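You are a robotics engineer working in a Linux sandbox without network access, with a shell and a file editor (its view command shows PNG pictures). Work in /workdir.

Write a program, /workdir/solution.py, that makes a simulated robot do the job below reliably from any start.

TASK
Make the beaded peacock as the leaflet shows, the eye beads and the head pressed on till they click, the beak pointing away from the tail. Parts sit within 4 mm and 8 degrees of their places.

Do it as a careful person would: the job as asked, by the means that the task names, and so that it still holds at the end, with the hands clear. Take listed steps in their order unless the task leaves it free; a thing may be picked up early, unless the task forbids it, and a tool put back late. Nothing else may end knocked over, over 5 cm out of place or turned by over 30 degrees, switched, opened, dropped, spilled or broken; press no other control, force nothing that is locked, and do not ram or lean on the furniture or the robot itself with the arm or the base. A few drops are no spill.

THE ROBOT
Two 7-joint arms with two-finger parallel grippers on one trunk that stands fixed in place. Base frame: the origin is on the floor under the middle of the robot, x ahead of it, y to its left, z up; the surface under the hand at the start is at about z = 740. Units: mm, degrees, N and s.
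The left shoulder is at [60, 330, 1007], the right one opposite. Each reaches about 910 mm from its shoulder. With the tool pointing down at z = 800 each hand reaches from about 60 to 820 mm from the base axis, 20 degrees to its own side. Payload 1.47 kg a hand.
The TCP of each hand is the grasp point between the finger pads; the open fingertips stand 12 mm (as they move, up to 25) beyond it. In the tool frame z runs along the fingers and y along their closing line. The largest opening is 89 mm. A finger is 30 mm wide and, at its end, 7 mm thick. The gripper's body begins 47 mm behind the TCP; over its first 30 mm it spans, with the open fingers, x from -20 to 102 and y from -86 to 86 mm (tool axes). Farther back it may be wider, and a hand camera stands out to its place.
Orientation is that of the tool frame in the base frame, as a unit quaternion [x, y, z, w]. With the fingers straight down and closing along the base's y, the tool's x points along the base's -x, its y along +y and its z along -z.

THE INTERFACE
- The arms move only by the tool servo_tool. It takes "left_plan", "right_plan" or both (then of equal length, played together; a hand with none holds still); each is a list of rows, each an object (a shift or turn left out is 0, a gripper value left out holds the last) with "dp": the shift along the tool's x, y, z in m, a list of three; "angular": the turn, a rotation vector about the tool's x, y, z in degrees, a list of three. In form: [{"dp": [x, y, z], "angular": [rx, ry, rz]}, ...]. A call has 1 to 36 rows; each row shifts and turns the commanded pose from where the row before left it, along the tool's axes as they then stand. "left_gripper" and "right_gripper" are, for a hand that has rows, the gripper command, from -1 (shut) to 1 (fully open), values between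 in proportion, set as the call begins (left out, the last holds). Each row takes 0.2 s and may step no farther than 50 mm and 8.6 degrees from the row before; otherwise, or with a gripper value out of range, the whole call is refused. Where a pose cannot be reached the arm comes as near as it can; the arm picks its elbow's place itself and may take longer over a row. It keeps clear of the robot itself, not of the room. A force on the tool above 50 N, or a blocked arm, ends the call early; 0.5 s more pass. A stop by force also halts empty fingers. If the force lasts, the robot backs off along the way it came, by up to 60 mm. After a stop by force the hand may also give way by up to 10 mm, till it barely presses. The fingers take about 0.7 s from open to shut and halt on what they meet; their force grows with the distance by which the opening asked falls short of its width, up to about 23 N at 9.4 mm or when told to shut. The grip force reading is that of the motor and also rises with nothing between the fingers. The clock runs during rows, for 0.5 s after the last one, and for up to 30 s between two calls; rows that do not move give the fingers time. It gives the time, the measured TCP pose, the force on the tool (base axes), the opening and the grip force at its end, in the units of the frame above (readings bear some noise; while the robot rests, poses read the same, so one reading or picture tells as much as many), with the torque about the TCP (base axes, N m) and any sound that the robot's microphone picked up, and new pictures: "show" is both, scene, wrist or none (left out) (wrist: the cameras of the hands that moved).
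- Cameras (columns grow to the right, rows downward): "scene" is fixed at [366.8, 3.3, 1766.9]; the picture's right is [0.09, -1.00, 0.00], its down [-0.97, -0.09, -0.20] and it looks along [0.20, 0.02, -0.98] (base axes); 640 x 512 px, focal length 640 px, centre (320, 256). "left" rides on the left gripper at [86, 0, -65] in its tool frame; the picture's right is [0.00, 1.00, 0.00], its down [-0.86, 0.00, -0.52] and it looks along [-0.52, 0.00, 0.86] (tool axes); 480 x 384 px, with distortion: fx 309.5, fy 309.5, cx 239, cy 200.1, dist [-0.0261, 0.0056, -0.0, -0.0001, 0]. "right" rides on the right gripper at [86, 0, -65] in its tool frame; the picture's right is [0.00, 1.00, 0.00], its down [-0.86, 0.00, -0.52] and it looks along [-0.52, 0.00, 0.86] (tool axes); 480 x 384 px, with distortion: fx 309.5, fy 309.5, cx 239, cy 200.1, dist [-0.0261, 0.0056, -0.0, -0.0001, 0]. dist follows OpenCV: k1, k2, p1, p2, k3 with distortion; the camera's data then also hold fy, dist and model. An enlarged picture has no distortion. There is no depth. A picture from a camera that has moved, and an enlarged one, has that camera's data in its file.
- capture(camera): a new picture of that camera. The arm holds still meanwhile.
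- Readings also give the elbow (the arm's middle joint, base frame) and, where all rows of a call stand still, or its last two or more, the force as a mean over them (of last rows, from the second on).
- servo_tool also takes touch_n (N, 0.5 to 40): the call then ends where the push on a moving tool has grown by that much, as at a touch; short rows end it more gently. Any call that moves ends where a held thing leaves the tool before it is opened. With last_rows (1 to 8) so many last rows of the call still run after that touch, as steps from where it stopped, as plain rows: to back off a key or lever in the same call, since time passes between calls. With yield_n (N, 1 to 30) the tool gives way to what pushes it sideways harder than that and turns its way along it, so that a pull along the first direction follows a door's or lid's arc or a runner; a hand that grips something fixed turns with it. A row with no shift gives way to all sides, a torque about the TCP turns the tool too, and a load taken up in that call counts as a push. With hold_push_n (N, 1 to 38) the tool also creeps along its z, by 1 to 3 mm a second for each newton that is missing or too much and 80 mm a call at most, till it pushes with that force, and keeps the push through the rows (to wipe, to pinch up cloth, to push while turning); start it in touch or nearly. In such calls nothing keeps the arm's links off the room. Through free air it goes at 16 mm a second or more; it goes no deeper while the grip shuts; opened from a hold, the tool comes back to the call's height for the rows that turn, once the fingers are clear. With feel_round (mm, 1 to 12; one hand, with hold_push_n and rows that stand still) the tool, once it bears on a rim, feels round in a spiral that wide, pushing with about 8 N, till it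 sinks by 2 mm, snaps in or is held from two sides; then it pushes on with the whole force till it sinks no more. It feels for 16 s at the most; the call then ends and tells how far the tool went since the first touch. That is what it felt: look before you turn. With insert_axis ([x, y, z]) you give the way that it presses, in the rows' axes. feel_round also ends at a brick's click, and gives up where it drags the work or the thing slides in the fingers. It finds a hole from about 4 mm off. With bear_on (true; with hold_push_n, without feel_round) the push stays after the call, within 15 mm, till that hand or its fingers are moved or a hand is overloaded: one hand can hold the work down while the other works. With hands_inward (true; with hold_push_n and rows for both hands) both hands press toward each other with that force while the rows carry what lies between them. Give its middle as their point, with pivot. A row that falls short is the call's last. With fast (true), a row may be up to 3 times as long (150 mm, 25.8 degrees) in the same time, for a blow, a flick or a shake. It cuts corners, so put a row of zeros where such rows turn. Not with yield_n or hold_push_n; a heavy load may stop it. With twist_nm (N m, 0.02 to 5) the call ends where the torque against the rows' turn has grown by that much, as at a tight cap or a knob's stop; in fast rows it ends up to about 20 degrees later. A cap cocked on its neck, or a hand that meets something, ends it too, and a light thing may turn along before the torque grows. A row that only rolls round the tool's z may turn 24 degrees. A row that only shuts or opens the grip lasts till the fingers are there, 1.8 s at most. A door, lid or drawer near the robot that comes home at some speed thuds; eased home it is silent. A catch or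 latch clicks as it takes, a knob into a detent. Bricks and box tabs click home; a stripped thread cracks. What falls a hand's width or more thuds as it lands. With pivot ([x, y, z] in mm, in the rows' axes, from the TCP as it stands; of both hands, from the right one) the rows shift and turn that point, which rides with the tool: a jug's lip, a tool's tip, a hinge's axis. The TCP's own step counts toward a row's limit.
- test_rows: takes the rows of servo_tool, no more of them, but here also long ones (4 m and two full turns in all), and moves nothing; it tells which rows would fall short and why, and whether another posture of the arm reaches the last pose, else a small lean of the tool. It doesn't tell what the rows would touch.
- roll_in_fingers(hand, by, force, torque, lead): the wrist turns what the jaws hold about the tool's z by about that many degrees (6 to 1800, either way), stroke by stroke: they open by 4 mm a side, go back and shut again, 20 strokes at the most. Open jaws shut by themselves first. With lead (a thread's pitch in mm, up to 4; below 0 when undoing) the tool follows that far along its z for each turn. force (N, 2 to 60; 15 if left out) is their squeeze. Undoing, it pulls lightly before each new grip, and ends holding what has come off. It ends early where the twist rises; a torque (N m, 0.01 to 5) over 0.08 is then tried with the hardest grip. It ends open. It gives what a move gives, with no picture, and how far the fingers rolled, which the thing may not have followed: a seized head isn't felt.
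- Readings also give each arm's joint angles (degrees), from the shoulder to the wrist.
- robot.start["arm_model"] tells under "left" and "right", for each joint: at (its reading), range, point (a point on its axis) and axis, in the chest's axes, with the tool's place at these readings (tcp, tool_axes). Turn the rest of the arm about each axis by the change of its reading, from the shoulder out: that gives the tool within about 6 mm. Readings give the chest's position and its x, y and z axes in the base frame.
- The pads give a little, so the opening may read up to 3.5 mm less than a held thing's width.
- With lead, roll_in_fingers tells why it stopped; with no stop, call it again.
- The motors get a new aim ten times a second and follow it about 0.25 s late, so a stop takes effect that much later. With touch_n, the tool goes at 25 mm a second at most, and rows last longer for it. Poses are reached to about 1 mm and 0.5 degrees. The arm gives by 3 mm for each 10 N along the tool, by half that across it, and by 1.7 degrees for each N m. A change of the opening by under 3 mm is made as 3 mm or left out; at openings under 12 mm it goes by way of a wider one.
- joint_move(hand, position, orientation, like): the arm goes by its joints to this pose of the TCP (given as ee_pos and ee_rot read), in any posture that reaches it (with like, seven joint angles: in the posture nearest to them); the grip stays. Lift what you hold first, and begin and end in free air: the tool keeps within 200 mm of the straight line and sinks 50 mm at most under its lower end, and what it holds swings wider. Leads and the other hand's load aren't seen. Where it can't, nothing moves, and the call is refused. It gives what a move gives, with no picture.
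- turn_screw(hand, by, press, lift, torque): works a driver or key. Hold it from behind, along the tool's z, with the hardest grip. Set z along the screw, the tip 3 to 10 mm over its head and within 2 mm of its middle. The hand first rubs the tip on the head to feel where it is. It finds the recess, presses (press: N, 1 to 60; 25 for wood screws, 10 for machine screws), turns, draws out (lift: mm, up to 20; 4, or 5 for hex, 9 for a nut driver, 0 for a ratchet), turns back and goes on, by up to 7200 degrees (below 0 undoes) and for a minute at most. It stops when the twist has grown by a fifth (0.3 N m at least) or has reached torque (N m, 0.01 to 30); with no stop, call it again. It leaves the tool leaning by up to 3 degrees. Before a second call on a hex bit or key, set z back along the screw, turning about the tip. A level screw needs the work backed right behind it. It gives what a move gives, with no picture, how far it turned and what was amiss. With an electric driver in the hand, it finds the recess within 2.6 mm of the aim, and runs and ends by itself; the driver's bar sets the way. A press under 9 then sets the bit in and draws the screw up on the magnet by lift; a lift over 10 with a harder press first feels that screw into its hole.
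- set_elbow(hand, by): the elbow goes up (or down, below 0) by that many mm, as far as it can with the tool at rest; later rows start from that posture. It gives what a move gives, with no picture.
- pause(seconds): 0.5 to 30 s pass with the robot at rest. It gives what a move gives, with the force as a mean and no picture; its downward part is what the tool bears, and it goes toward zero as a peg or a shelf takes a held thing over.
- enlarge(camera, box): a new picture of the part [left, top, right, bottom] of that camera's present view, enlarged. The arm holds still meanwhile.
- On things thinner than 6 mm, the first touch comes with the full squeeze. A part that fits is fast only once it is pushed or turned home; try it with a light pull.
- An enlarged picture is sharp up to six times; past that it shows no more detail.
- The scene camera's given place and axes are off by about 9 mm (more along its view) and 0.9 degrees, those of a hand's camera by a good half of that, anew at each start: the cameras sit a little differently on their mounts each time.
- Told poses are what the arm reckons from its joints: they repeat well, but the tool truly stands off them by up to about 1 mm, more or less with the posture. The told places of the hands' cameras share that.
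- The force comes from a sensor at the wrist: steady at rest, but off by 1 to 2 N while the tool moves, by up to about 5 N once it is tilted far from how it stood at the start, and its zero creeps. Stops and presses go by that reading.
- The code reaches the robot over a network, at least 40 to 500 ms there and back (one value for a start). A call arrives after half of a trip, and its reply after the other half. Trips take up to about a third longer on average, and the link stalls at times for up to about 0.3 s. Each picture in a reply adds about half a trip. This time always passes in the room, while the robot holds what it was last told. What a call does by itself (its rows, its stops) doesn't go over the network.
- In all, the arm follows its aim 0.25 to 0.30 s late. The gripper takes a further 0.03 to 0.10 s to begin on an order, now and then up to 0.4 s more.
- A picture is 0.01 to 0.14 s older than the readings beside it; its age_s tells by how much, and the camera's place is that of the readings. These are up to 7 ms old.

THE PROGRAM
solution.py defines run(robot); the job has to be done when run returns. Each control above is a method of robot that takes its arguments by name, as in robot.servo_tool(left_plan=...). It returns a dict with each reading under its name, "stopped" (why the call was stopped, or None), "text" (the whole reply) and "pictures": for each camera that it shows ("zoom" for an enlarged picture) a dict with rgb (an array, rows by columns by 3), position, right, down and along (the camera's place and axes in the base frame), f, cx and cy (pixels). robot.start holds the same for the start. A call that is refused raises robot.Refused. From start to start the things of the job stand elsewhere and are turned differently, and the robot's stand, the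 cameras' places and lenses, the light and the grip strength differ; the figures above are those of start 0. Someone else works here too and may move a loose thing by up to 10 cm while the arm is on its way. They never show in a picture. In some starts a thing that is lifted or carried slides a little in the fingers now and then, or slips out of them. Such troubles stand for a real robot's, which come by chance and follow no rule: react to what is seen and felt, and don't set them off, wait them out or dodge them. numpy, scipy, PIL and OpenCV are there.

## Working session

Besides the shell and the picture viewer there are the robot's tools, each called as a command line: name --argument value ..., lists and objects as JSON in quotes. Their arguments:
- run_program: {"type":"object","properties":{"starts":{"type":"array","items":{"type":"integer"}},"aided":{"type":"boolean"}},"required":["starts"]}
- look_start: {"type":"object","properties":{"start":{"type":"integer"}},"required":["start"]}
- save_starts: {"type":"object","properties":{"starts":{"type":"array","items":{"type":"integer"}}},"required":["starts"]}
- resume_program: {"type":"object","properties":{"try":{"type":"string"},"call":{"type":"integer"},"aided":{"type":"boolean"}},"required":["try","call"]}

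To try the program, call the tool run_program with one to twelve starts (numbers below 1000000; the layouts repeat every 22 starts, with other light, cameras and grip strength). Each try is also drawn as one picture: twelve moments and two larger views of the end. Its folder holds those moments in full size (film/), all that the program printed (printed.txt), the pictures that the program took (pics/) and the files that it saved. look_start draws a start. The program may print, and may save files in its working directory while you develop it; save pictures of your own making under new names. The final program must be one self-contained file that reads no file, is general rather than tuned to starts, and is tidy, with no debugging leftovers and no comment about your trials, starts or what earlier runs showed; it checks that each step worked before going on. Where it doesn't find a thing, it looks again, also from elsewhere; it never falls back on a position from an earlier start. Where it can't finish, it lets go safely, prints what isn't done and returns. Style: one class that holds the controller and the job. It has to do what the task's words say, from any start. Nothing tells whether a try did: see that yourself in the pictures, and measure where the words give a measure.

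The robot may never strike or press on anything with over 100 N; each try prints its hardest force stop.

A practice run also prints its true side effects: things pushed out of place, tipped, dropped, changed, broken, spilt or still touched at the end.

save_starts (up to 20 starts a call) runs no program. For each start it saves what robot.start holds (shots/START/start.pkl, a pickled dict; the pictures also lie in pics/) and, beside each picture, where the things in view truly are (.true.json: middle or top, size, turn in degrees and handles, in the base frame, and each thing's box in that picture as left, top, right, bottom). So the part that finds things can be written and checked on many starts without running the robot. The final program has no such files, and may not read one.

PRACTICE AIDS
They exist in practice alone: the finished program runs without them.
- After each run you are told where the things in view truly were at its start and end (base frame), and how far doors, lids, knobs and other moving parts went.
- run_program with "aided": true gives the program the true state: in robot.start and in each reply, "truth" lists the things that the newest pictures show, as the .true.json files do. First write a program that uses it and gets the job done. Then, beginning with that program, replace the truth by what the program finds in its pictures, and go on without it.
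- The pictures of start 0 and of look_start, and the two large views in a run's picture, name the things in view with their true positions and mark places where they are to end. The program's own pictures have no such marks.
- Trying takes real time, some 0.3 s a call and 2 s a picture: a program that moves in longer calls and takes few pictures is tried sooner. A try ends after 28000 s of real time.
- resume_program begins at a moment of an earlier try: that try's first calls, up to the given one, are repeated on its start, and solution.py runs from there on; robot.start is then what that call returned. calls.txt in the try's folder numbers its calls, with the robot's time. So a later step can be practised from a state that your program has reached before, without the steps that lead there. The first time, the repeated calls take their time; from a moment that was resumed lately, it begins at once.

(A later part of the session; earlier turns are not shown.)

```bash
cd /workdir && cat src/a_base.py
```

```text
"""Assembles the beaded peacock. Units are mm, degrees and N, in the robot's base frame."""
from types import SimpleNamespace as Record

import cv2
import numpy as np
from scipy.spatial.transform import Rotation

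X, Y, Z = np.eye(3)
HANDS = ("left", "right")
OTHER = {"left": "right", "right": "left"}
TABLE = 740.0

# A part's z runs from its foot, the end that goes on first, to its top. The head's x is its beak.
# Profiles are (height, radius) pairs, each of one convex piece.
SILK = [(-17.3, 5.7), (-12, 7.7), (-7, 8.8), (-2, 9.25), (2, 9.25), (7, 8.8), (12, 7.7), (17.3, 5.7)]
PROFILES = {
    "quill": [[(-24, 5), (-23, 5.8), (-0.5, 5.8), (0.5, 5)], [(0.5, 2), (48, 2), (50, 1)],
              [(-50, 1), (-48, 2), (-24, 2)]],
    "navy": [SILK],
    "teal": [SILK],
    "eye": [[(-20.5, 7), (-14, 11.6), (-9, 13.2), (-4, 13.6), (0, 13.4), (4, 12.7), (9, 11.2), (14, 8.3),
             (17.5, 6), (20.2, 2)]],
    "body": [[(-21.3, 6), (-19, 10.9), (-16, 13.8), (-12, 16.3), (-7, 18.2), (-2.5, 18.9), (2.5, 18.9),
              (7, 18.2), (12, 16.3), (16, 13.8), (19, 10.9), (21.3, 6)]],
    "head": [[(-25, 8.7), (9, 6.4)]],
}
HEAD_BALL = ((1.9, 0, 15.6), 9.25)
HEAD_BEAK = ((10.9, 0, 14.8), 3.4, (22.8, 0, 12.6))
HEAD_CREST = ((-0.1, 0, 34.75), (-5.8, 0, 32.8), (-10.5, 0, 28.9))
COLOUR = {"quill": "plume", "navy": "blue", "teal": "teal", "eye": "plume", "body": "blue", "head": "head",
          "plinth": "gold"}
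PIECE_COLOURS = {"quill": ["plume", "gold", "gold"], "navy": ["blue"], "teal": ["teal"], "eye": ["vivid"],
                 "body": ["blue"], "head": ["blue", "blue", "gold", "teal", "teal", "teal"]}
SEED_KINDS = {"green": ("eye", "quill"), "teal": ("teal",), "blue": ("navy", "body", "head")}
NEEDED = {"quill": 5, "navy": 3, "teal": 2, "eye": 5, "body": 1, "head": 1}
FOOT = {kind: min(h for piece in pieces for h, _ in piece) for kind, pieces in PROFILES.items()}
# Where the fingers may close: heights on the part's axis, and depths behind the fingertips.
GRIP_HEIGHTS = {"quill": (26, -12), "navy": (0,), "teal": (0,), "eye": (-3,), "body": (0,), "head": (-8, 0, -15)}
GRIP_DEPTHS = {"quill": (12, 6, 3), "navy": (12, 6.5, 4), "teal": (12, 6.5, 4), "eye": (15, 9, 5),
               "body": (16, 11, 7), "head": (14, 6, 4)}
# How to close on a part: which of those depths, how far off the pads' middle, the room to spare, and the cost.
GRIP_STYLES = ((0, 0, 10, 0.0), (1, 0, 10, 0.4), (1, 8, 10, 0.7), (1, -8, 10, 0.7), (1, 0, 5, 1.0),
               (1, 8, 5, 1.4), (1, -8, 5, 1.4), (2, 0, 5, 2.5), (2, 10, 5, 3.0), (2, -10, 5, 3.0))

# The plinth's frame lies on the table under its middle, with y from the post toward the tail.
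SLAB = np.array([85.0, 58.0, 24.5])
HUB, HUB_RADIUS, HUB_HALF = np.array([0.0, 26.0, 37.0]), 40.0, 9.0
HOLE_ANGLES = (-44, -22, 0, 22, 44)
POST, POST_TOP, POST_SEAT = np.array([0.0, -24.0, 0.0]), 89.5, 35.0
# For each kind: how far its seat lies from the hub's centre, its quill's middle or the post's foot on the table,
# how far it slides once it has entered, and the hardest push that it gets.
SEATS = {"quill": (68.6, 21.4, 12), "navy": (18.3, 49, 8), "teal": (18.3, 49, 8), "eye": (57, 13.5, 42),
         "body": (56.4, 54.5, 8), "head": (103, 11.5, 42)}
CLICKING = ("eye", "head")
# A feather is a quill with the beads that it has so far; this is how far each lies along it.
FEATHERS = ("quill navy", "quill teal", "quill navy eye", "quill teal eye")
ALONG = {"quill": 0.0, **{kind: SEATS[kind][0] for kind in ("navy", "teal", "eye")}}
# How far above its seat the head is let go when it is only perched on the post for a new grip.
PERCH = 6.0
# The leaflet's steps as (kind, hole in the hub); None stands for the post.
STEPS = ([("quill", slot) for slot in (0, 4, 1, 3, 2)] + [("navy", slot) for slot in (0, 4, 2)]
         + [("teal", slot) for slot in (1, 3)] + [("eye", slot) for slot in (0, 4, 1, 3, 2)]
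         + [("body", None), ("head", None)])

# The boards: half their size, where their pegs stand, and the blocks on them.
BOARD_HEIGHT = 9.0
BOARDS = {
    "quill board": Record(half=np.array([83.0, 108.0]), pegs=[(-40, 42.5 * i) for i in range(-2, 3)],
                          blocks=[(np.array([39.0, -100, 0]), np.array([65.0, 100, 27]))], side=(60, 560)),
    "bead board": Record(half=np.array([83.0, 93.0]), blocks=[], side=(-500, 0),
                         pegs=[(51, 60), (51, 0), (51, -60), (-2, 60), (-2, 0), (-54.5, 30)]),
}
LEAFLET_HALF, LEAFLET_LEAN = 207.0, 30.0

TALLEST = 112.0
LIFT = 50.0
HOVER = 12.0
COMB = 28.0
OPEN_AIR = 24.0
HAND_BALLS = np.array([[0, 0, -5, 60], [0, -40, -65, 60], [0, 40, -65, 60], [0, 0, -130, 70], [80, 0, -90, 45]], float)

CAMERA_PLACE = np.array([86.0, 0.0, -65.0])
CAMERA_AXES = np.array([[0, -0.8557, -0.5174], [1, 0, 0], [0, -0.5174, 0.8557]])


def unit(v):
    v = np.asarray(v, float)
    return v / np.maximum(np.linalg.norm(v, axis=-1, keepdims=True), 1e-9)


def length(v):
    return np.linalg.norm(v, axis=-1)


def turn(axis, degrees=1.0):
    """The rotation by `degrees` times the length of `axis`; both may be stacks."""
    vector = np.asarray(axis, float) * np.radians(degrees)[..., None]
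    return Rotation.from_rotvec(vector.reshape(-1, 3)).as_matrix().reshape(vector.shape + (3,))


def turn_vector(R):
    """The rotation vectors of rotation matrices, in degrees."""
    return np.degrees(Rotation.from_matrix(R.reshape(-1, 3, 3)).as_rotvec()).reshape(R.shape[:-1])


def angle(a, b):
    return np.degrees(np.arccos(np.clip((unit(a) * unit(b)).sum(-1), -1, 1)))


def angle_about(axis, a, b):
    """The signed angle from a to b, seen along a unit axis."""
    return np.degrees(np.arctan2((np.cross(a, b) * axis).sum(-1),
                                 (a * b).sum(-1) - (a * axis).sum(-1) * (b * axis).sum(-1)))


def frame(z, x=X):
    """Axes with the given z, and with x as near to the given one as it can be."""
    z = unit(z)
    x = np.asarray(x, float) + [1e-5, 2e-5, 3e-5]
    x = unit(x - z * (x * z).sum(-1, keepdims=True))
    return np.stack(np.broadcast_arrays(x, np.cross(z, x), z), -1)


def apply(R, v):
    return (R @ np.asarray(v, float)[..., None])[..., 0]


def ring(centre, axis, radius, count=32):
    t = np.linspace(0, 2 * np.pi, count, endpoint=False)
    return np.asarray(centre, float) + radius * np.c_[np.cos(t), np.sin(t)] @ frame(axis)[:, :2].T


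def lathe(profile, count=32):
    return np.vstack([ring(h * Z, Z, r, count) for h, r in profile])


def ball(centre, radius, count=24):
    t = np.linspace(0, np.pi, count // 2 + 1)
    return centre + lathe(zip(radius * np.cos(t), radius * np.sin(t)), count)


def string(start, end, radius, step=4.0):
    """A row of balls (x, y, z, radius) from start to end."""
    points = np.linspace(start, end, int(length(np.subtract(end, start)) / step) + 2)
    return np.c_[points, np.full(len(points), radius)]


def filling(kind):
    """Balls that fill a part, in its own frame."""
    if kind in FEATHERS:
        return np.vstack([filling(name) + [0, 0, ALONG[name], 0] for name in kind.split()])
    if kind == "quill":
        return np.vstack([string(-48 * Z, 48 * Z, 2, 3), string(-20 * Z, -4 * Z, 6, 3)])
    heights, radii = np.array(PROFILES[kind][0], float).T
    fine = np.linspace(heights[0], heights[-1], 80)
    at = np.arange(heights[0] + 3, heights[-1] - 2, 3.0)
    inner = np.hypot(at[:, None] - fine, np.interp(fine, heights, radii)).min(1)
    ends = np.minimum(at - heights[0], heights[-1] - at) + 1.5
    balls = [np.c_[np.outer(at, Z), np.minimum(inner, ends)]]
    if kind == "head":
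        balls += [np.r_[HEAD_BALL], string(HEAD_BEAK[0], HEAD_BEAK[2], 2.2, 3)]
        balls += [string(HEAD_BALL[0], tip, 2) for tip in HEAD_CREST]
    return np.vstack(balls)


FILLING = {kind: filling(kind) for kind in [*PROFILES, *FEATHERS]}
PLINTH_BALLS = np.vstack(
    [np.r_[HUB + turn(Y, float(a)) @ Z * radius + y * Y, 5.2] for radius, step in ((35, 8), (26, 16), (16, 26))
     for a in range(-104, 105, step) for y in (-4.2, 4.2)]
    + [string(POST + 25 * Z, POST + (POST_TOP - 2) * Z, 2, 3), np.r_[POST + 27 * Z, 8]])


def placed(balls, p, R):
    return np.concatenate([p[..., None, :] + balls[:, :3] @ np.swapaxes(R, -1, -2),
                           np.broadcast_to(balls[:, 3:], p.shape[:-1] + (len(balls), 1))], -1)


def fingertip(opening):
    """How far the fingertips stand beyond the TCP."""
    return 25.5 - 13 * (opening / 89) ** 3


def hand_boxes(opening):
    """The gripper as boxes in the tool frame, mirrored in y; indexed by box, low or high, and axis."""
    t, w = fingertip(opening), opening / 2
    boxes = [
        [(-15.5, w, t - 40), (15.5, w + 7, t)],
        [(-9, w + 6, t - 46), (9, w + 13.5, t - 9)],
        [(-15, w + 2, -47), (15, w + 21, t - 39)],
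        [(-8, w + 15, -60), (8, w + 37, t - 51)],
        [(-9, 40, -92), (9, 55 + 0.78 * w, -34 - 0.54 * w)],
        [(-29, -54, -85), (29, 54, -44)],
        [(-40, -52, -185), (40, 52, -85)],
        [(-59, -20, -123), (-30, 20, -79)],
        [(70, -16, -102), (113, 16, -61)],
        [(30, -9, -128), (80, 9, -88)],
    ]
    return np.float32(boxes)


def box_gap(points, low, high):
    """The signed distance of points from a box."""
    x, y, z = (np.maximum(low[i] - points[..., i], points[..., i] - high[i]) for i in range(3))
    outside = np.sqrt(np.maximum(x, 0) ** 2 + np.maximum(y, 0) ** 2 + np.maximum(z, 0) ** 2)
    return outside + np.minimum(np.maximum(np.maximum(x, y), z), 0)


def corners(low, high):
    return np.array([[x, y, z] for x in (low[0], high[0]) for y in (low[1], high[1]) for z in (low[2], high[2])])


def hand_gap(points, opening):
    """The signed distance of points, given in the tool frame, from the gripper."""
    mirrored = np.concatenate([points[..., :1], abs(points[..., 1:2]), points[..., 2:]], -1)
    return np.min([box_gap(mirrored, low, high) for low, high in hand_boxes(opening)], 0)


def pieces_of(kind):
    """The convex pieces of a part, as clouds of surface points."""
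    pieces = [lathe(profile, 16 if kind == "quill" else 32) for profile in PROFILES[kind]]
    if kind == "head":
        root, radius, tip = HEAD_BEAK
        along = np.subtract(tip, root)
        pieces += [ball(*HEAD_BALL), np.vstack([ring(root, along, radius, 12), ring(tip, along, 0.4, 12)])]
        pieces += [ball(centre, 2.0, 12) for centre in HEAD_CREST]
    return pieces


def grasp_table(kind):
    """All ways to hold a part: the tool's pose (p, R) in the part's frame, the width and a cost.

    Grasps of one family differ only by a turn about the axis of a round part."""
    skin = [lathe(zip(np.linspace(piece[0][0], piece[-1][0], 50), np.interp(
        np.linspace(piece[0][0], piece[-1][0], 50), *np.array(piece, float).T)), 24) for piece in PROFILES[kind]]
    skin = np.vstack(skin + pieces_of(kind))
    rolls = np.arange(0, 360, 15)
    rows = []
    for height in GRIP_HEIGHTS[kind]:
        for rank, aside, spare, price in GRIP_STYLES:
            depth = GRIP_DEPTHS[kind][rank]
            for slant in range(-120, 121, 15):
                for group in (rolls[:, None] if kind == "head" else [rolls]):
                    R = turn(Z, group) @ turn(Y, 180.0 + slant)
                    x, y, z = ((skin - height * Z) @ R[0] + aside * X).T
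                    pad = (abs(x) < 15.5) & (z < depth) & (z > depth - 40)
                    width = np.ptp(y[pad])
                    behind = (abs(x) < 16) & (z <= depth - 40)
                    if (abs(y[pad].max() + y[pad].min()) > 1 or (kind == "quill" and height > 0 and width > 5)
                            or (abs(y[behind]) > width / 2 + 2).any() or (z < depth - 66).any()):
                        continue
                    p = height * Z - R @ (aside, 0, fingertip(width) - depth)
                    cost = price + 0.6 * (abs(slant) > 100) + 0.2 * (abs(slant) < 10) + 1.5 * (height < -10)
                    values = len(rows), height, width, max(round(width + spare), 13), cost
                    rows.append([p, R] + [np.full(len(p), value) for value in values])
    names = "p", "R", "family", "height", "width", "opening", "cost"
    return Record(**{name: np.concatenate(column) for name, column in zip(names, zip(*rows))})
```

```bash
cd /workdir && cat src/a_sight.py src/b_init.py src/c_arm.py
```

```text
# -------------------------------------------------------------------- pictures

def shape_of(kind):
    """What a camera sees of a thing: convex solids, and flat outlines that face one way."""
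    def solid(points, colour):
        return Record(points=points, colour=colour, facing=None)

    def flat(points, colour, facing):
        return Record(points=points, colour=colour, facing=facing)

    if kind == "plinth":
        arc = np.vstack([HUB + HUB_RADIUS * turn(Y, np.linspace(-90, 90, 46)) @ Z,
                         [[side * HUB_RADIUS, HUB[1], SLAB[2]] for side in (-1, 1)]])
        return [solid(np.vstack([arc - HUB_HALF * Y, arc + HUB_HALF * Y]), "gold"),
                solid(POST + lathe([(POST_SEAT, 2), (POST_TOP - 2, 2), (POST_TOP, 1)], 16), "gold"),
                solid(POST + lathe([(SLAB[2], 12), (SLAB[2] + 2, 12)]), "gold"),
                flat(corners(-SLAB, SLAB)[1::2], "pale", Z)]
    if kind in FEATHERS:
        return [solid(piece.points + ALONG[name] * Z, piece.colour) for name in kind.split()
                for piece in shape_of(name) if piece.facing is None]
    if kind in BOARDS:
        half = np.r_[BOARDS[kind].half - 3, BOARD_HEIGHT]
        return [flat(corners(-half, half)[1::2], "no wood", Z)]
    shape = [solid(points, colour) for points, colour in zip(pieces_of(kind), PIECE_COLOURS[kind])]
    if kind != "quill":
        ways = [-Z] if kind in ("eye", "head") else [-Z, Z]
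        shape += [flat(ring(way * (-FOOT[kind] - 0.5), Z, 2.9, 16), "dark", way) for way in ways]
    return shape


SHAPES = {kind: shape_of(kind) for kind in [*PROFILES, *FEATHERS, *BOARDS, "plinth"]}


def colour_maps(image):
    """How much each pixel has of each colour, from 0 to 255, in a picture where the table is (1, 1, 1)."""
    hue, _, value = cv2.split(cv2.cvtColor(image, cv2.COLOR_RGB2HSV))
    vivid = (value - image.min(2)) / (value + 0.12)

    def band(x, low, high, soft):
        return np.clip(np.minimum(x - low, high - x) / soft + 0.5, 0, 1)

    strong = band(vivid, 0.23, 9, 0.16)
    warm = hue + 60 * np.maximum(vivid - 0.48, 0)
    maps = {"gold": strong * band(warm, 32, 75, 5), "green": strong * band(hue, 65, 160, 8),
            "teal": strong * band(hue, 160, 200, 8), "blue": strong * band(hue, 223, 262, 6),
            "wood": band(warm, 4, 31, 5) * band(vivid, 0.14, 9, 0.12), "pale": image.min(2) * 1.2 - 0.8}
    maps["plume"] = strong * np.maximum(band(warm, 32, 160, 5), 0.8 * band(hue, 150, 262, 8))
    maps["head"] = np.maximum(maps["blue"], np.maximum(maps["gold"], maps["teal"]))
    maps["vivid"] = strong * (band(warm, 32, 205, 5) + band(hue, 223, 262, 6))
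    maps["no wood"], maps["dark"] = 1 - maps["wood"], 1.25 - 1.3 * np.sqrt(value)
    return {name: (255 * np.clip(m, 0, 1)).astype(np.uint8) for name, m in maps.items()}


def project(view, points):
    """The pixels of points in a view, and how many mm a pixel spans at each."""
    local = (points - view.eye) @ view.axes
    span = np.maximum(local[..., 2], 1) / view.f
    return local[..., :2] / span[..., None] + view.centre, span


def sight_line(view, pixel):
    return view.axes @ np.r_[(pixel - view.centre) / view.f, 1]


def in_picture(view, pixels, margin=0):
    return ((pixels >= margin) & (pixels <= np.array(view.image.shape[1::-1]) - 1 - margin)).all(-1)


def sample(image, pixels):
    return cv2.remap(image, np.asarray(pixels, np.float32), None, cv2.INTER_LINEAR)


def paint(canvas, pixels, value):
    cv2.fillConvexPoly(canvas, cv2.convexHull((pixels * 8).astype(np.int32)), value, shift=3)


def silhouette(view, kind, p, R):
    """The pixels of each solid of a thing."""
    return [project(view, p + piece.points @ R.T)[0] for piece in SHAPES[kind] if piece.facing is None]


def hand_blocks(p, R, opening):
    """A gripper as boxes (p, R, low corner, high corner), a little larger than life."""
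    return [(p, R * [1, side, 1], low - 1.4, high + 1.4) for low, high in hand_boxes(opening) for side in (1, -1)]


def hidden(eye, points, world):
    """Which points lie behind a ball or a box of the world."""
    distance, ways = length(points - eye)[:, None], unit(points - eye)
    centres = world.balls[:, :3] - eye
    along = ways @ centres.T
    chord = np.maximum(world.balls[:, 3] - 0.6, 0) ** 2 - (centres ** 2).sum(1) + along ** 2
    behind = ((chord > 0) & (along > 0) & (along - np.sqrt(abs(chord)) < distance - 1.2)).any(1)
    p, R, low, high = (np.array(column, float) for column in zip(*world.boxes))
    origin = (eye - p)[:, None] @ R
    steps = (np.stack([low + 0.6, high - 0.6])[:, :, None] - origin) / (ways @ R + 1e-9)
    enter, leave = steps.min(0).max(2), steps.max(0).min(2)
    return behind | ((enter < leave) & (enter > 0) & (enter < distance.T)).any(0)


def outline(view, thing):
    """Points spread along the outline of a thing's pieces, their outward normals in the picture, and the pieces."""
    found = [(np.zeros((0, 3)), np.zeros((0, 2)), np.zeros(0, int))]
    for index, piece in enumerate(SHAPES[thing.kind]):
        points = thing.p + piece.points @ thing.R.T
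        if piece.facing is not None and angle(thing.R @ piece.facing, view.eye - points[0]) > (
                55 if piece.colour == "dark" else 80):
            continue
        pixels, span = project(view, points)
        if span.min() * view.f < 20:
            continue
        hull = cv2.convexHull(pixels.astype(np.float32), returnPoints=False)[:, 0]
        hull = np.r_[hull, hull[0]]
        sides = np.diff(pixels[hull], axis=0)
        run = np.r_[0, np.cumsum(length(sides))]
        step = max(2.5, 1.2 / span.mean(), run[-1] / 160)
        at = np.arange(step / 2, run[-1], step)
        side = np.searchsorted(run, at) - 1
        spread = np.column_stack([np.interp(at, run, column) for column in points[hull].T])
        found.append((spread, unit(sides[side])[:, ::-1] * [1, -1], np.full(len(at), index)))
    return [np.concatenate(column) for column in zip(*found)]


def find_edges(view, pixels, normals, colours, reach):
    """Along each normal, the offset in pixels of the edge that has its colour inside, and that edge's strength.

    The points first vote for a common shift, so that stray edges do not draw them apart."""
    offsets = np.arange(-np.ceil(reach) - 3, np.ceil(reach) + 3.1, 0.5)
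    line = pixels[:, None] + offsets[:, None] * normals[:, None]
    profile = sample(view.image, line)
    share = np.zeros(line.shape[:2])
    for name in set(colours):
        share[colours == name] = sample(view.maps[name], line[colours == name]) / 255
    contrast = length(profile[:, 6:-2] - profile[:, 2:-6])
    polarity = np.clip(1.6 * (share[:, :-8] - share[:, 8:]), 0, 1)
    strength = contrast / (contrast + 0.08) * polarity * in_picture(view, line[:, 4:-4], 3)
    offsets = offsets[4:-4]
    shifts = np.stack(np.meshgrid(*[np.linspace(-reach, reach, 15)] * 2), -1).reshape(-1, 2)
    shifts = shifts[length(shifts) <= reach]
    rows = np.arange(len(pixels))
    votes = strength[rows, np.round((shifts @ normals.T - offsets[0]) * 2).astype(int)].sum(1)
    expected = normals @ shifts[np.argmax(votes * (1 - 0.25 * (length(shifts) / reach) ** 2))]
    before, here, after = contrast[:, :-2], contrast[:, 1:-1], contrast[:, 2:]
    strength = strength[:, 1:-1] * (here >= before) * (here > after)
    near = np.exp(-0.5 * ((offsets[1:-1] - expected[:, None]) / max(reach / 3, 1.5)) ** 2)
    best = rows, np.argmax(strength * near, 1)
    fine = 0.25 * (before[best] - after[best]) / np.minimum(before[best] - 2 * here[best] + after[best], -1e-6)
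    return offsets[1:-1][best[1]] + np.clip(fine, -0.3, 0.3), strength[best] * (near[best] > 0.05)


def rest_turns(kind):
    """The ways in which a thing can stand or lie."""
    def spun(R, step, span=360):
        return turn(Z, np.arange(0, span, step, dtype=float)) @ R

    if kind == "plinth":
        return spun(np.eye(3), 8)
    if kind == "head":
        return np.vstack([spun(np.eye(3), 30)] + [spun(frame(X, Z) @ turn(Z, roll), 15) for roll in (-59.0, 59.0)])
    lying = spun(frame(X, Z), 7.5 if kind == "quill" else 15, 360 if kind in ("quill", "eye") else 180)
    return np.vstack([np.eye(3)[None], lying])


def floor_under(points, boxes, margin=0.0):
    """The height above the table of what a thing at each point would rest on."""
    heights = [np.where(box_gap((points - p) @ R * [1, 1, 0], low * [1, 1, 0] - 99 * Z, high + 99 * Z) < margin, high[2], 0)
               for p, R, low, high in boxes if R[2, 2] > 0.99 and high[2] < 50]
    return np.max(heights + [0 * points[..., 0]], 0)


def match(views, kind, eye, way, boxes=()):
    """The resting pose near a line of sight whose silhouettes cover the most of a thing's colour and the least
    of any other: (area gained, share of the silhouette that it makes, p, R). Explained pixels count for nothing."""
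    turns, cloud = rest_turns(kind), np.vstack([piece.points for piece in SHAPES[kind] if piece.facing is None])
    if kind == "plinth":
        cell, reach, rests, levels = 2.5, 28, np.zeros(len(turns)), np.zeros(1)
    else:
        cell, reach = 1.4, {"quill": 16, "head": 20}.get(kind, 10)
        rests, levels = -(cloud @ turns[:, 2].T).min(0), np.array([0, BOARD_HEIGHT, SLAB[2]])
    size = int(length(cloud).max() / cell) + 2
    centres = eye + way * ((TABLE + rests[:, None] + levels)[..., None] - eye[2]) / way[2]
    grid = np.stack(np.meshgrid(*[cell * np.arange(-reach, reach + 1)] * 2, [0]), -1).reshape(-1, 3)
    gain, seen = np.zeros(centres.shape[:2] + (len(grid),), np.float32), []
    half, middle = size + reach + 10, centres[:, 0].mean(0)
    for view in views:
        pixel, span = project(view, middle)
        span /= cell
        if not in_picture(view, pixel, -size / span / 2):
            continue
        window = pixel + np.stack(np.meshgrid(*[np.arange(-half, half + 1)] * 2), -1) / span
        free = sample(view.free, window) / np.float32(255)
        evidence = free * (sample(view.maps[COLOUR[kind]], window) / np.float32(127.5) - 1)
        spots = np.float32((project(view, centres)[0] - pixel) * span + half)
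        around = np.float32((project(view, middle + grid)[0] - pixel) * span)
        stamps = np.zeros((len(turns), 2 * size + 1, 2 * size + 1), np.uint8)
        for i, R in enumerate(turns):
            origin, scale = project(view, centres[i, 0])
            for pixels in silhouette(view, kind, centres[i, 0], R):
                paint(stamps[i], (pixels - origin) * scale / cell + size, 1)
            response = cv2.filter2D(evidence, -1, stamps[i].astype(np.float32), borderType=cv2.BORDER_CONSTANT)
            gain[i] += sample(response, spots[i][:, None] + around)
        seen.append((free, stamps, spots, around))
    best = gain.argmax(2)
    places, gain = centres + grid[best], gain.max(2)
    low, high = (floor_under(places, boxes, margin) for margin in (-4, 16))
    if kind == "quill":
        low, high = np.minimum(low, BOARD_HEIGHT), np.minimum(high, SLAB[2])
        high[0] = np.minimum(high[0], BOARD_HEIGHT)
    gain -= abs(gain) * np.where((levels < low) | (levels > high), 0.6, 0.06 * (levels != floor_under(places, boxes)))
    i, level = np.unravel_index(gain.argmax(), gain.shape)
    area = sum(sample(free, (spots[i, level] + around[best[i, level]] + np.argwhere(stamps[i])[:, ::-1] - size)[None]).sum()
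               for free, stamps, spots, around in seen)
    return gain.max(), gain.max() / max(area, 1), places[i, level], turns[i]


def deepest_spot(views, colour):
    """The middle of the thickest unexplained patch of a colour: (radius in mm, view, pixel)."""
    spots = []
    for view in views:
        mask = cv2.morphologyEx(view.maps[colour], cv2.MORPH_CLOSE, np.ones((5, 5), np.uint8))
        depth = cv2.distanceTransform(((mask > 110) & (view.seeds > 0)).astype(np.uint8), cv2.DIST_L2, 5)
        _, radius, _, pixel = cv2.minMaxLoc(depth)
        pixel = np.array(pixel, float)
        spots.append((radius * (TABLE + 20 - view.eye[2]) / sight_line(view, pixel)[2] / view.f, view, pixel))
    return max(spots, key=lambda spot: spot[0])


def find_flat(views, colour, height, strokes, x_range, y_range):
    """The pose, roughly square to the robot, at which weighted strokes cover the most of a colour on a level plane."""
    xs, ys = np.arange(300, 1000, 2.0), np.arange(-700, 760, 2.0)
    plane = np.stack(np.meshgrid(xs, ys, [TABLE + height]), -1)[:, :, 0]
    total, count = np.zeros((2, len(ys), len(xs)), np.float32)
    for view in views:
        pixels = project(view, plane)[0]
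        clear = sample(view.clear, pixels) / 255
        total += clear * sample(view.maps[colour], pixels)
        count += clear
    mosaic = total / np.maximum(count, 0.5)
    mosaic = (mosaic - np.median(mosaic[count > 0.5])) * (count > 0.5)
    allowed = (plane[..., :2] > (x_range[0], y_range[0])).all(-1) & (plane[..., :2] < (x_range[1], y_range[1])).all(-1)
    options = []
    for R in turn(Z, np.arange(-20, 21, 2.0)):
        stamp = np.zeros((241, 241), np.float32)
        for start, end, width, weight in strokes:
            ends = [tuple(np.round(((R[:2, :2] @ point) / 2 + 120) * 8).astype(int)) for point in (start, end)]
            cv2.line(stamp, *ends, weight, width // 2, shift=3)
        response = np.where(allowed, cv2.filter2D(mosaic, -1, stamp, borderType=cv2.BORDER_CONSTANT), -np.inf)
        best = np.unravel_index(response.argmax(), response.shape)
        options.append((response[best], plane[best] - height * Z, R))
    return max(options, key=lambda option: option[0])[1:]


class Peacock:
    """The controller and the job."""

    class Setback(Exception):
        """A step did not work out and has to be tried afresh."""

    def __init__(self, robot):
        self.robot, self.now = robot, robot.start
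        self.arms = {hand: self.read_arm(hand) for hand in HANDS}
        for hand, side in zip(HANDS, (1, -1)):
            p, R = np.array([430.0, 420 * side, 1030]), frame(X - 2 * Z, X)
            self.arms[hand].home = Record(p=p, R=R, q=self.inverse(hand, p[None], R[None])[0][0])
        self.aim = {hand: self.pose(hand) for hand in HANDS}
        self.mounts = {hand: (CAMERA_PLACE, CAMERA_AXES) for hand in HANDS}
        self.held = {hand: None for hand in HANDS}
        self.grasps = {kind: grasp_table(kind) for kind in PROFILES}
        self.greys, self.heard, self.bad_poses = {}, "", []
        self.calibrated, self.up_to_date, self.headroom = False, False, TALLEST
        self.parts, self.boards, self.plinth, self.leaflet = [], [], None, None

    def read_arm(self, hand):
        """The arm's geometry in the base frame, with joint ranges that leave some room."""
        model = self.now["arm_model"][hand]
        origin, chest = np.array(self.now["chest position"]), np.array(self.now["chest axes"])
        low, high = np.array(model["range"]).T
        tool = np.array(model["tool_axes"]) @ chest
        return Record(at=np.array(model["at"]), points=origin + np.array(model["point"]) @ chest,
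                      axes=unit(np.array(model["axis"]) @ chest), tcp=origin + np.array(model["tcp"]) @ chest,
                      tool=frame(tool[2], tool[0]),
                      low=np.maximum(low + 4, [-120, -100, -150, 38, -155, -80, -180]),
                      high=np.minimum(high - 4, [120, 110, 150, 170, 155, 120, 180]))

    # ---------------------------------------------------------------- kinematics

    def forward(self, hand, q):
        """Tool poses, and the joints' points and axes, at a stack of joint angles."""
        model = self.arms[hand]
        R, p = np.tile(np.eye(3), (len(q), 1, 1)), np.zeros((len(q), 3))
        points, axes = [], []
        for point, axis, step in zip(model.points, model.axes, np.radians(q - model.at).T):
            points.append(p + R @ point)
            axes.append(R @ axis)
            K = np.cross(np.eye(3), axis)
            R = R @ (np.eye(3) + np.sin(step)[:, None, None] * K + (1 - np.cos(step))[:, None, None] * (K @ K))
            p = points[-1] - R @ point
        return p + R @ model.tcp, R @ model.tool, np.stack(points, 1), np.stack(axes, 1)

    def inverse(self, hand, p, R, seed=None):
        """Joint angles for a stack of poses, elbow up unless seeded, and the strain of each (inf: no reach)."""
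        if seed is not None:
            return self.converge(hand, p, R, np.array(np.broadcast_to(seed, (len(p), 7)), float), 0)
        guesses = self.first_guesses(hand, p, R)
        q, strain = self.converge(hand, np.tile(p, (3, 1)), np.tile(R, (3, 1, 1)), guesses, 1)
        best = strain.reshape(3, -1).argmin(0) * len(p) + np.arange(len(p))
        return q[best], strain[best]

    def converge(self, hand, p, R, q, easing):
        """Damped least squares from q; `easing` lets the spare joint drift toward an upright elbow."""
        model = self.arms[hand]
        pull = easing * np.array([0, 0, 0.3, 0, 0.08, 0, 0.03])
        for step in range(30 if easing else 12):
            at, axes_now, points, axes = self.forward(hand, q)
            error = np.c_[(p - at) / 200, np.radians(turn_vector(R @ axes_now.transpose(0, 2, 1)))]
            J = np.concatenate([np.cross(axes, at[:, None] - points) / 200, axes], 2)
            drift = -np.radians(q) * pull * (step < 22)
            damped = J.transpose(0, 2, 1) @ J + 0.002 * np.eye(6)
            change = drift + (J @ np.linalg.solve(damped, (error - (drift[:, None] @ J)[:, 0])[..., None]))[..., 0]
            q = q + np.degrees(change / np.maximum(1, abs(change).max(1, keepdims=True) / 0.5))
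            q = np.clip(q, model.low, model.high)
        room = np.minimum(q - model.low, model.high - q)
        strain = (np.maximum(0, 1 - room / 20) ** 2).sum(1) * 2 + (q[:, 2] / 90) ** 2 + (q[:, 4] / 170) ** 2
        return q, np.where((length(error) < 0.004) & (points[:, 5, 2] > TABLE + 70), strain, np.inf)

    def first_guesses(self, hand, p, R):
        """Three stacks of joint angles near the poses: the wrist unrolled, and rolled either way."""
        model = self.arms[hand]
        out = p - 240 * R[:, :, 2] - model.points[0]
        far = np.clip(length(out) - 40, 220, 620)
        bend = np.degrees(np.arccos((far ** 2 - 298 ** 2 - 351 ** 2) / (2 * 298 * 351)))
        q = np.zeros((len(p), 7))
        q[:, 0] = np.degrees(np.arctan2(out[:, 1], out[:, 0])) * np.sign(model.axes[0, 2])
        q[:, 1] = angle(out, Z) - 0.55 * bend - 10
        q[:, 3] = bend + 23
        axes = self.forward(hand, q)[3]
        roll = angle_about(axes[:, 4], axes[:, 5], np.cross(axes[:, 4], R[:, :, 2]))
        q, R = np.tile(q, (3, 1)), np.tile(R, (3, 1, 1))
        q[len(p):, 4] = np.r_[roll, roll - 180 * np.sign(roll)]
        for joint, column in ((5, 2), (6, 0)):
            _, now, _, axes = self.forward(hand, q)
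            q[:, joint] = angle_about(axes[:, joint], now[:, :, column], R[:, :, column])
        return np.clip(q, model.low, model.high)

    def arm_balls(self, hand, q):
        """Balls round the upper arm, the forearm and the wrist."""
        p, R, points, _ = self.forward(hand, q)
        knuckle = p - 247 * R[:, :, 2]
        centres = [np.linspace(points[:, 0], points[:, 2], 4)[1:], np.linspace(points[:, 3], points[:, 5], 7),
                   [(points[:, 5] + knuckle) / 2, knuckle, p - 200 * R[:, :, 2]]]
        centres = np.concatenate(centres).transpose(1, 0, 2)
        return np.concatenate([centres, np.broadcast_to(np.r_[[62] * 10, 55, 52, 46][:, None], (len(q), 13, 1))], 2)

    # ---------------------------------------------------------------- obstacles

    def obstacles(self, without=()):
        """Everything on the table, as balls and as boxes (p, R, low corner, high corner)."""
        balls = [placed(FILLING[part.kind], part.p, part.R) for part in self.parts
                 if part.state != "held" and not any(part is other for other in without)]
        blocks = []
        for board in self.boards:
            model = BOARDS[board.kind]
            plate = np.r_[-model.half, 0], np.r_[model.half, BOARD_HEIGHT]
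            blocks += [(board.p, board.R, *block) for block in [plate] + model.blocks]
            balls.append(placed(np.array([(*peg, z, 2.5) for peg in model.pegs for z in (11, 15)]), board.p, board.R))
        if self.plinth:
            blocks.append((self.plinth.p, self.plinth.R, SLAB * [-1, -1, 0], SLAB))
            balls.append(placed(PLINTH_BALLS, self.plinth.p, self.plinth.R))
        for p, R, low, high in blocks:
            top = corners(low, high)[[1, 3, 7, 5, 1]]
            balls.append(placed(np.vstack([string(a, b, 0, 6) for a, b in zip(top, top[1:])]), p, R))
        blocks.append((TABLE * Z, np.eye(3), np.array([-3e3, -3e3, -500]), np.array([3e3, 3e3, 0])))
        if self.leaflet:
            blocks.append((self.leaflet.p, self.leaflet.R @ turn(Y, LEAFLET_LEAN),
                           np.array([-6, -LEAFLET_HALF - 40, -20]), np.array([250, LEAFLET_HALF + 40, 340])))
        if self.headroom:
            blocks.append((TABLE * Z, np.eye(3), np.array([400.0, -520, 0]), np.array([1100.0, 560, self.headroom])))
        return Record(balls=np.vstack(balls + [np.zeros((0, 4))]), boxes=blocks)

    @staticmethod
    def ball_clearance(world, balls):
        """The least gap between each set of a stack of balls and the world."""
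        centres, radii = balls[..., :3], balls[..., 3]
        gap = np.min([box_gap((centres - p) @ R, low, high) for p, R, low, high in world.boxes], 0)
        flat = centres.reshape(-1, 3)
        near = world.balls[box_gap(world.balls[:, :3], flat.min(0), flat.max(0)) < radii.max() + world.balls[:, 3] + 40]
        if len(near):
            squares = (flat ** 2).sum(1)[:, None] + (near[:, :3] ** 2).sum(1) - 2 * flat @ near[:, :3].T
            gap = np.minimum(gap, (np.sqrt(np.maximum(squares, 0)) - near[:, 3]).min(1).reshape(gap.shape))
        return (gap - radii).min(-1)

    @staticmethod
    def clearance(world, p, R, opening):
        """The least gap between the gripper and the world, at a stack of poses."""
        points = np.vstack([corners(low, high) for low, high in hand_boxes(opening)])
        points = np.float32(p[:, None] + np.vstack([points, points * [1, -1, 1]]) @ R.transpose(0, 2, 1))
        gap = np.min([box_gap((points - np.float32(at)) @ np.float32(axes), *np.float32([low, high])).min(1)
                      for at, axes, low, high in world.boxes], 0)
        free = np.flatnonzero(gap > -5)
        balls = np.float32(world.balls[box_gap(world.balls[:, :3], p.min(0), p.max(0)) < 240 + world.balls[:, 3]])
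        local = balls[:, :3] @ np.float32(R[free]) - np.float32(p[free, None] @ R[free])
        pose, index = np.nonzero(box_gap(local, np.float32([-60, -92, -185]), np.float32([115, 92, 26]))
                                 < balls[:, 3] + 30)
        np.minimum.at(gap, free[pose], hand_gap(local[pose, index], opening) - balls[index, 3])
        return np.minimum(gap, 30)

    def path_clearance(self, world, p, R, openings, shifts):
        """The least clearance over shifted copies of the poses; a blocked pose is not followed further."""
        gap = np.full(len(p), 30.0)
        for shift in shifts:
            for opening in set(openings[gap > 1]):
                free = (gap > 1) & (openings == opening)
                gap[free] = np.minimum(gap[free], self.clearance(world, (p + shift)[free], R[free], opening))
        return gap
```

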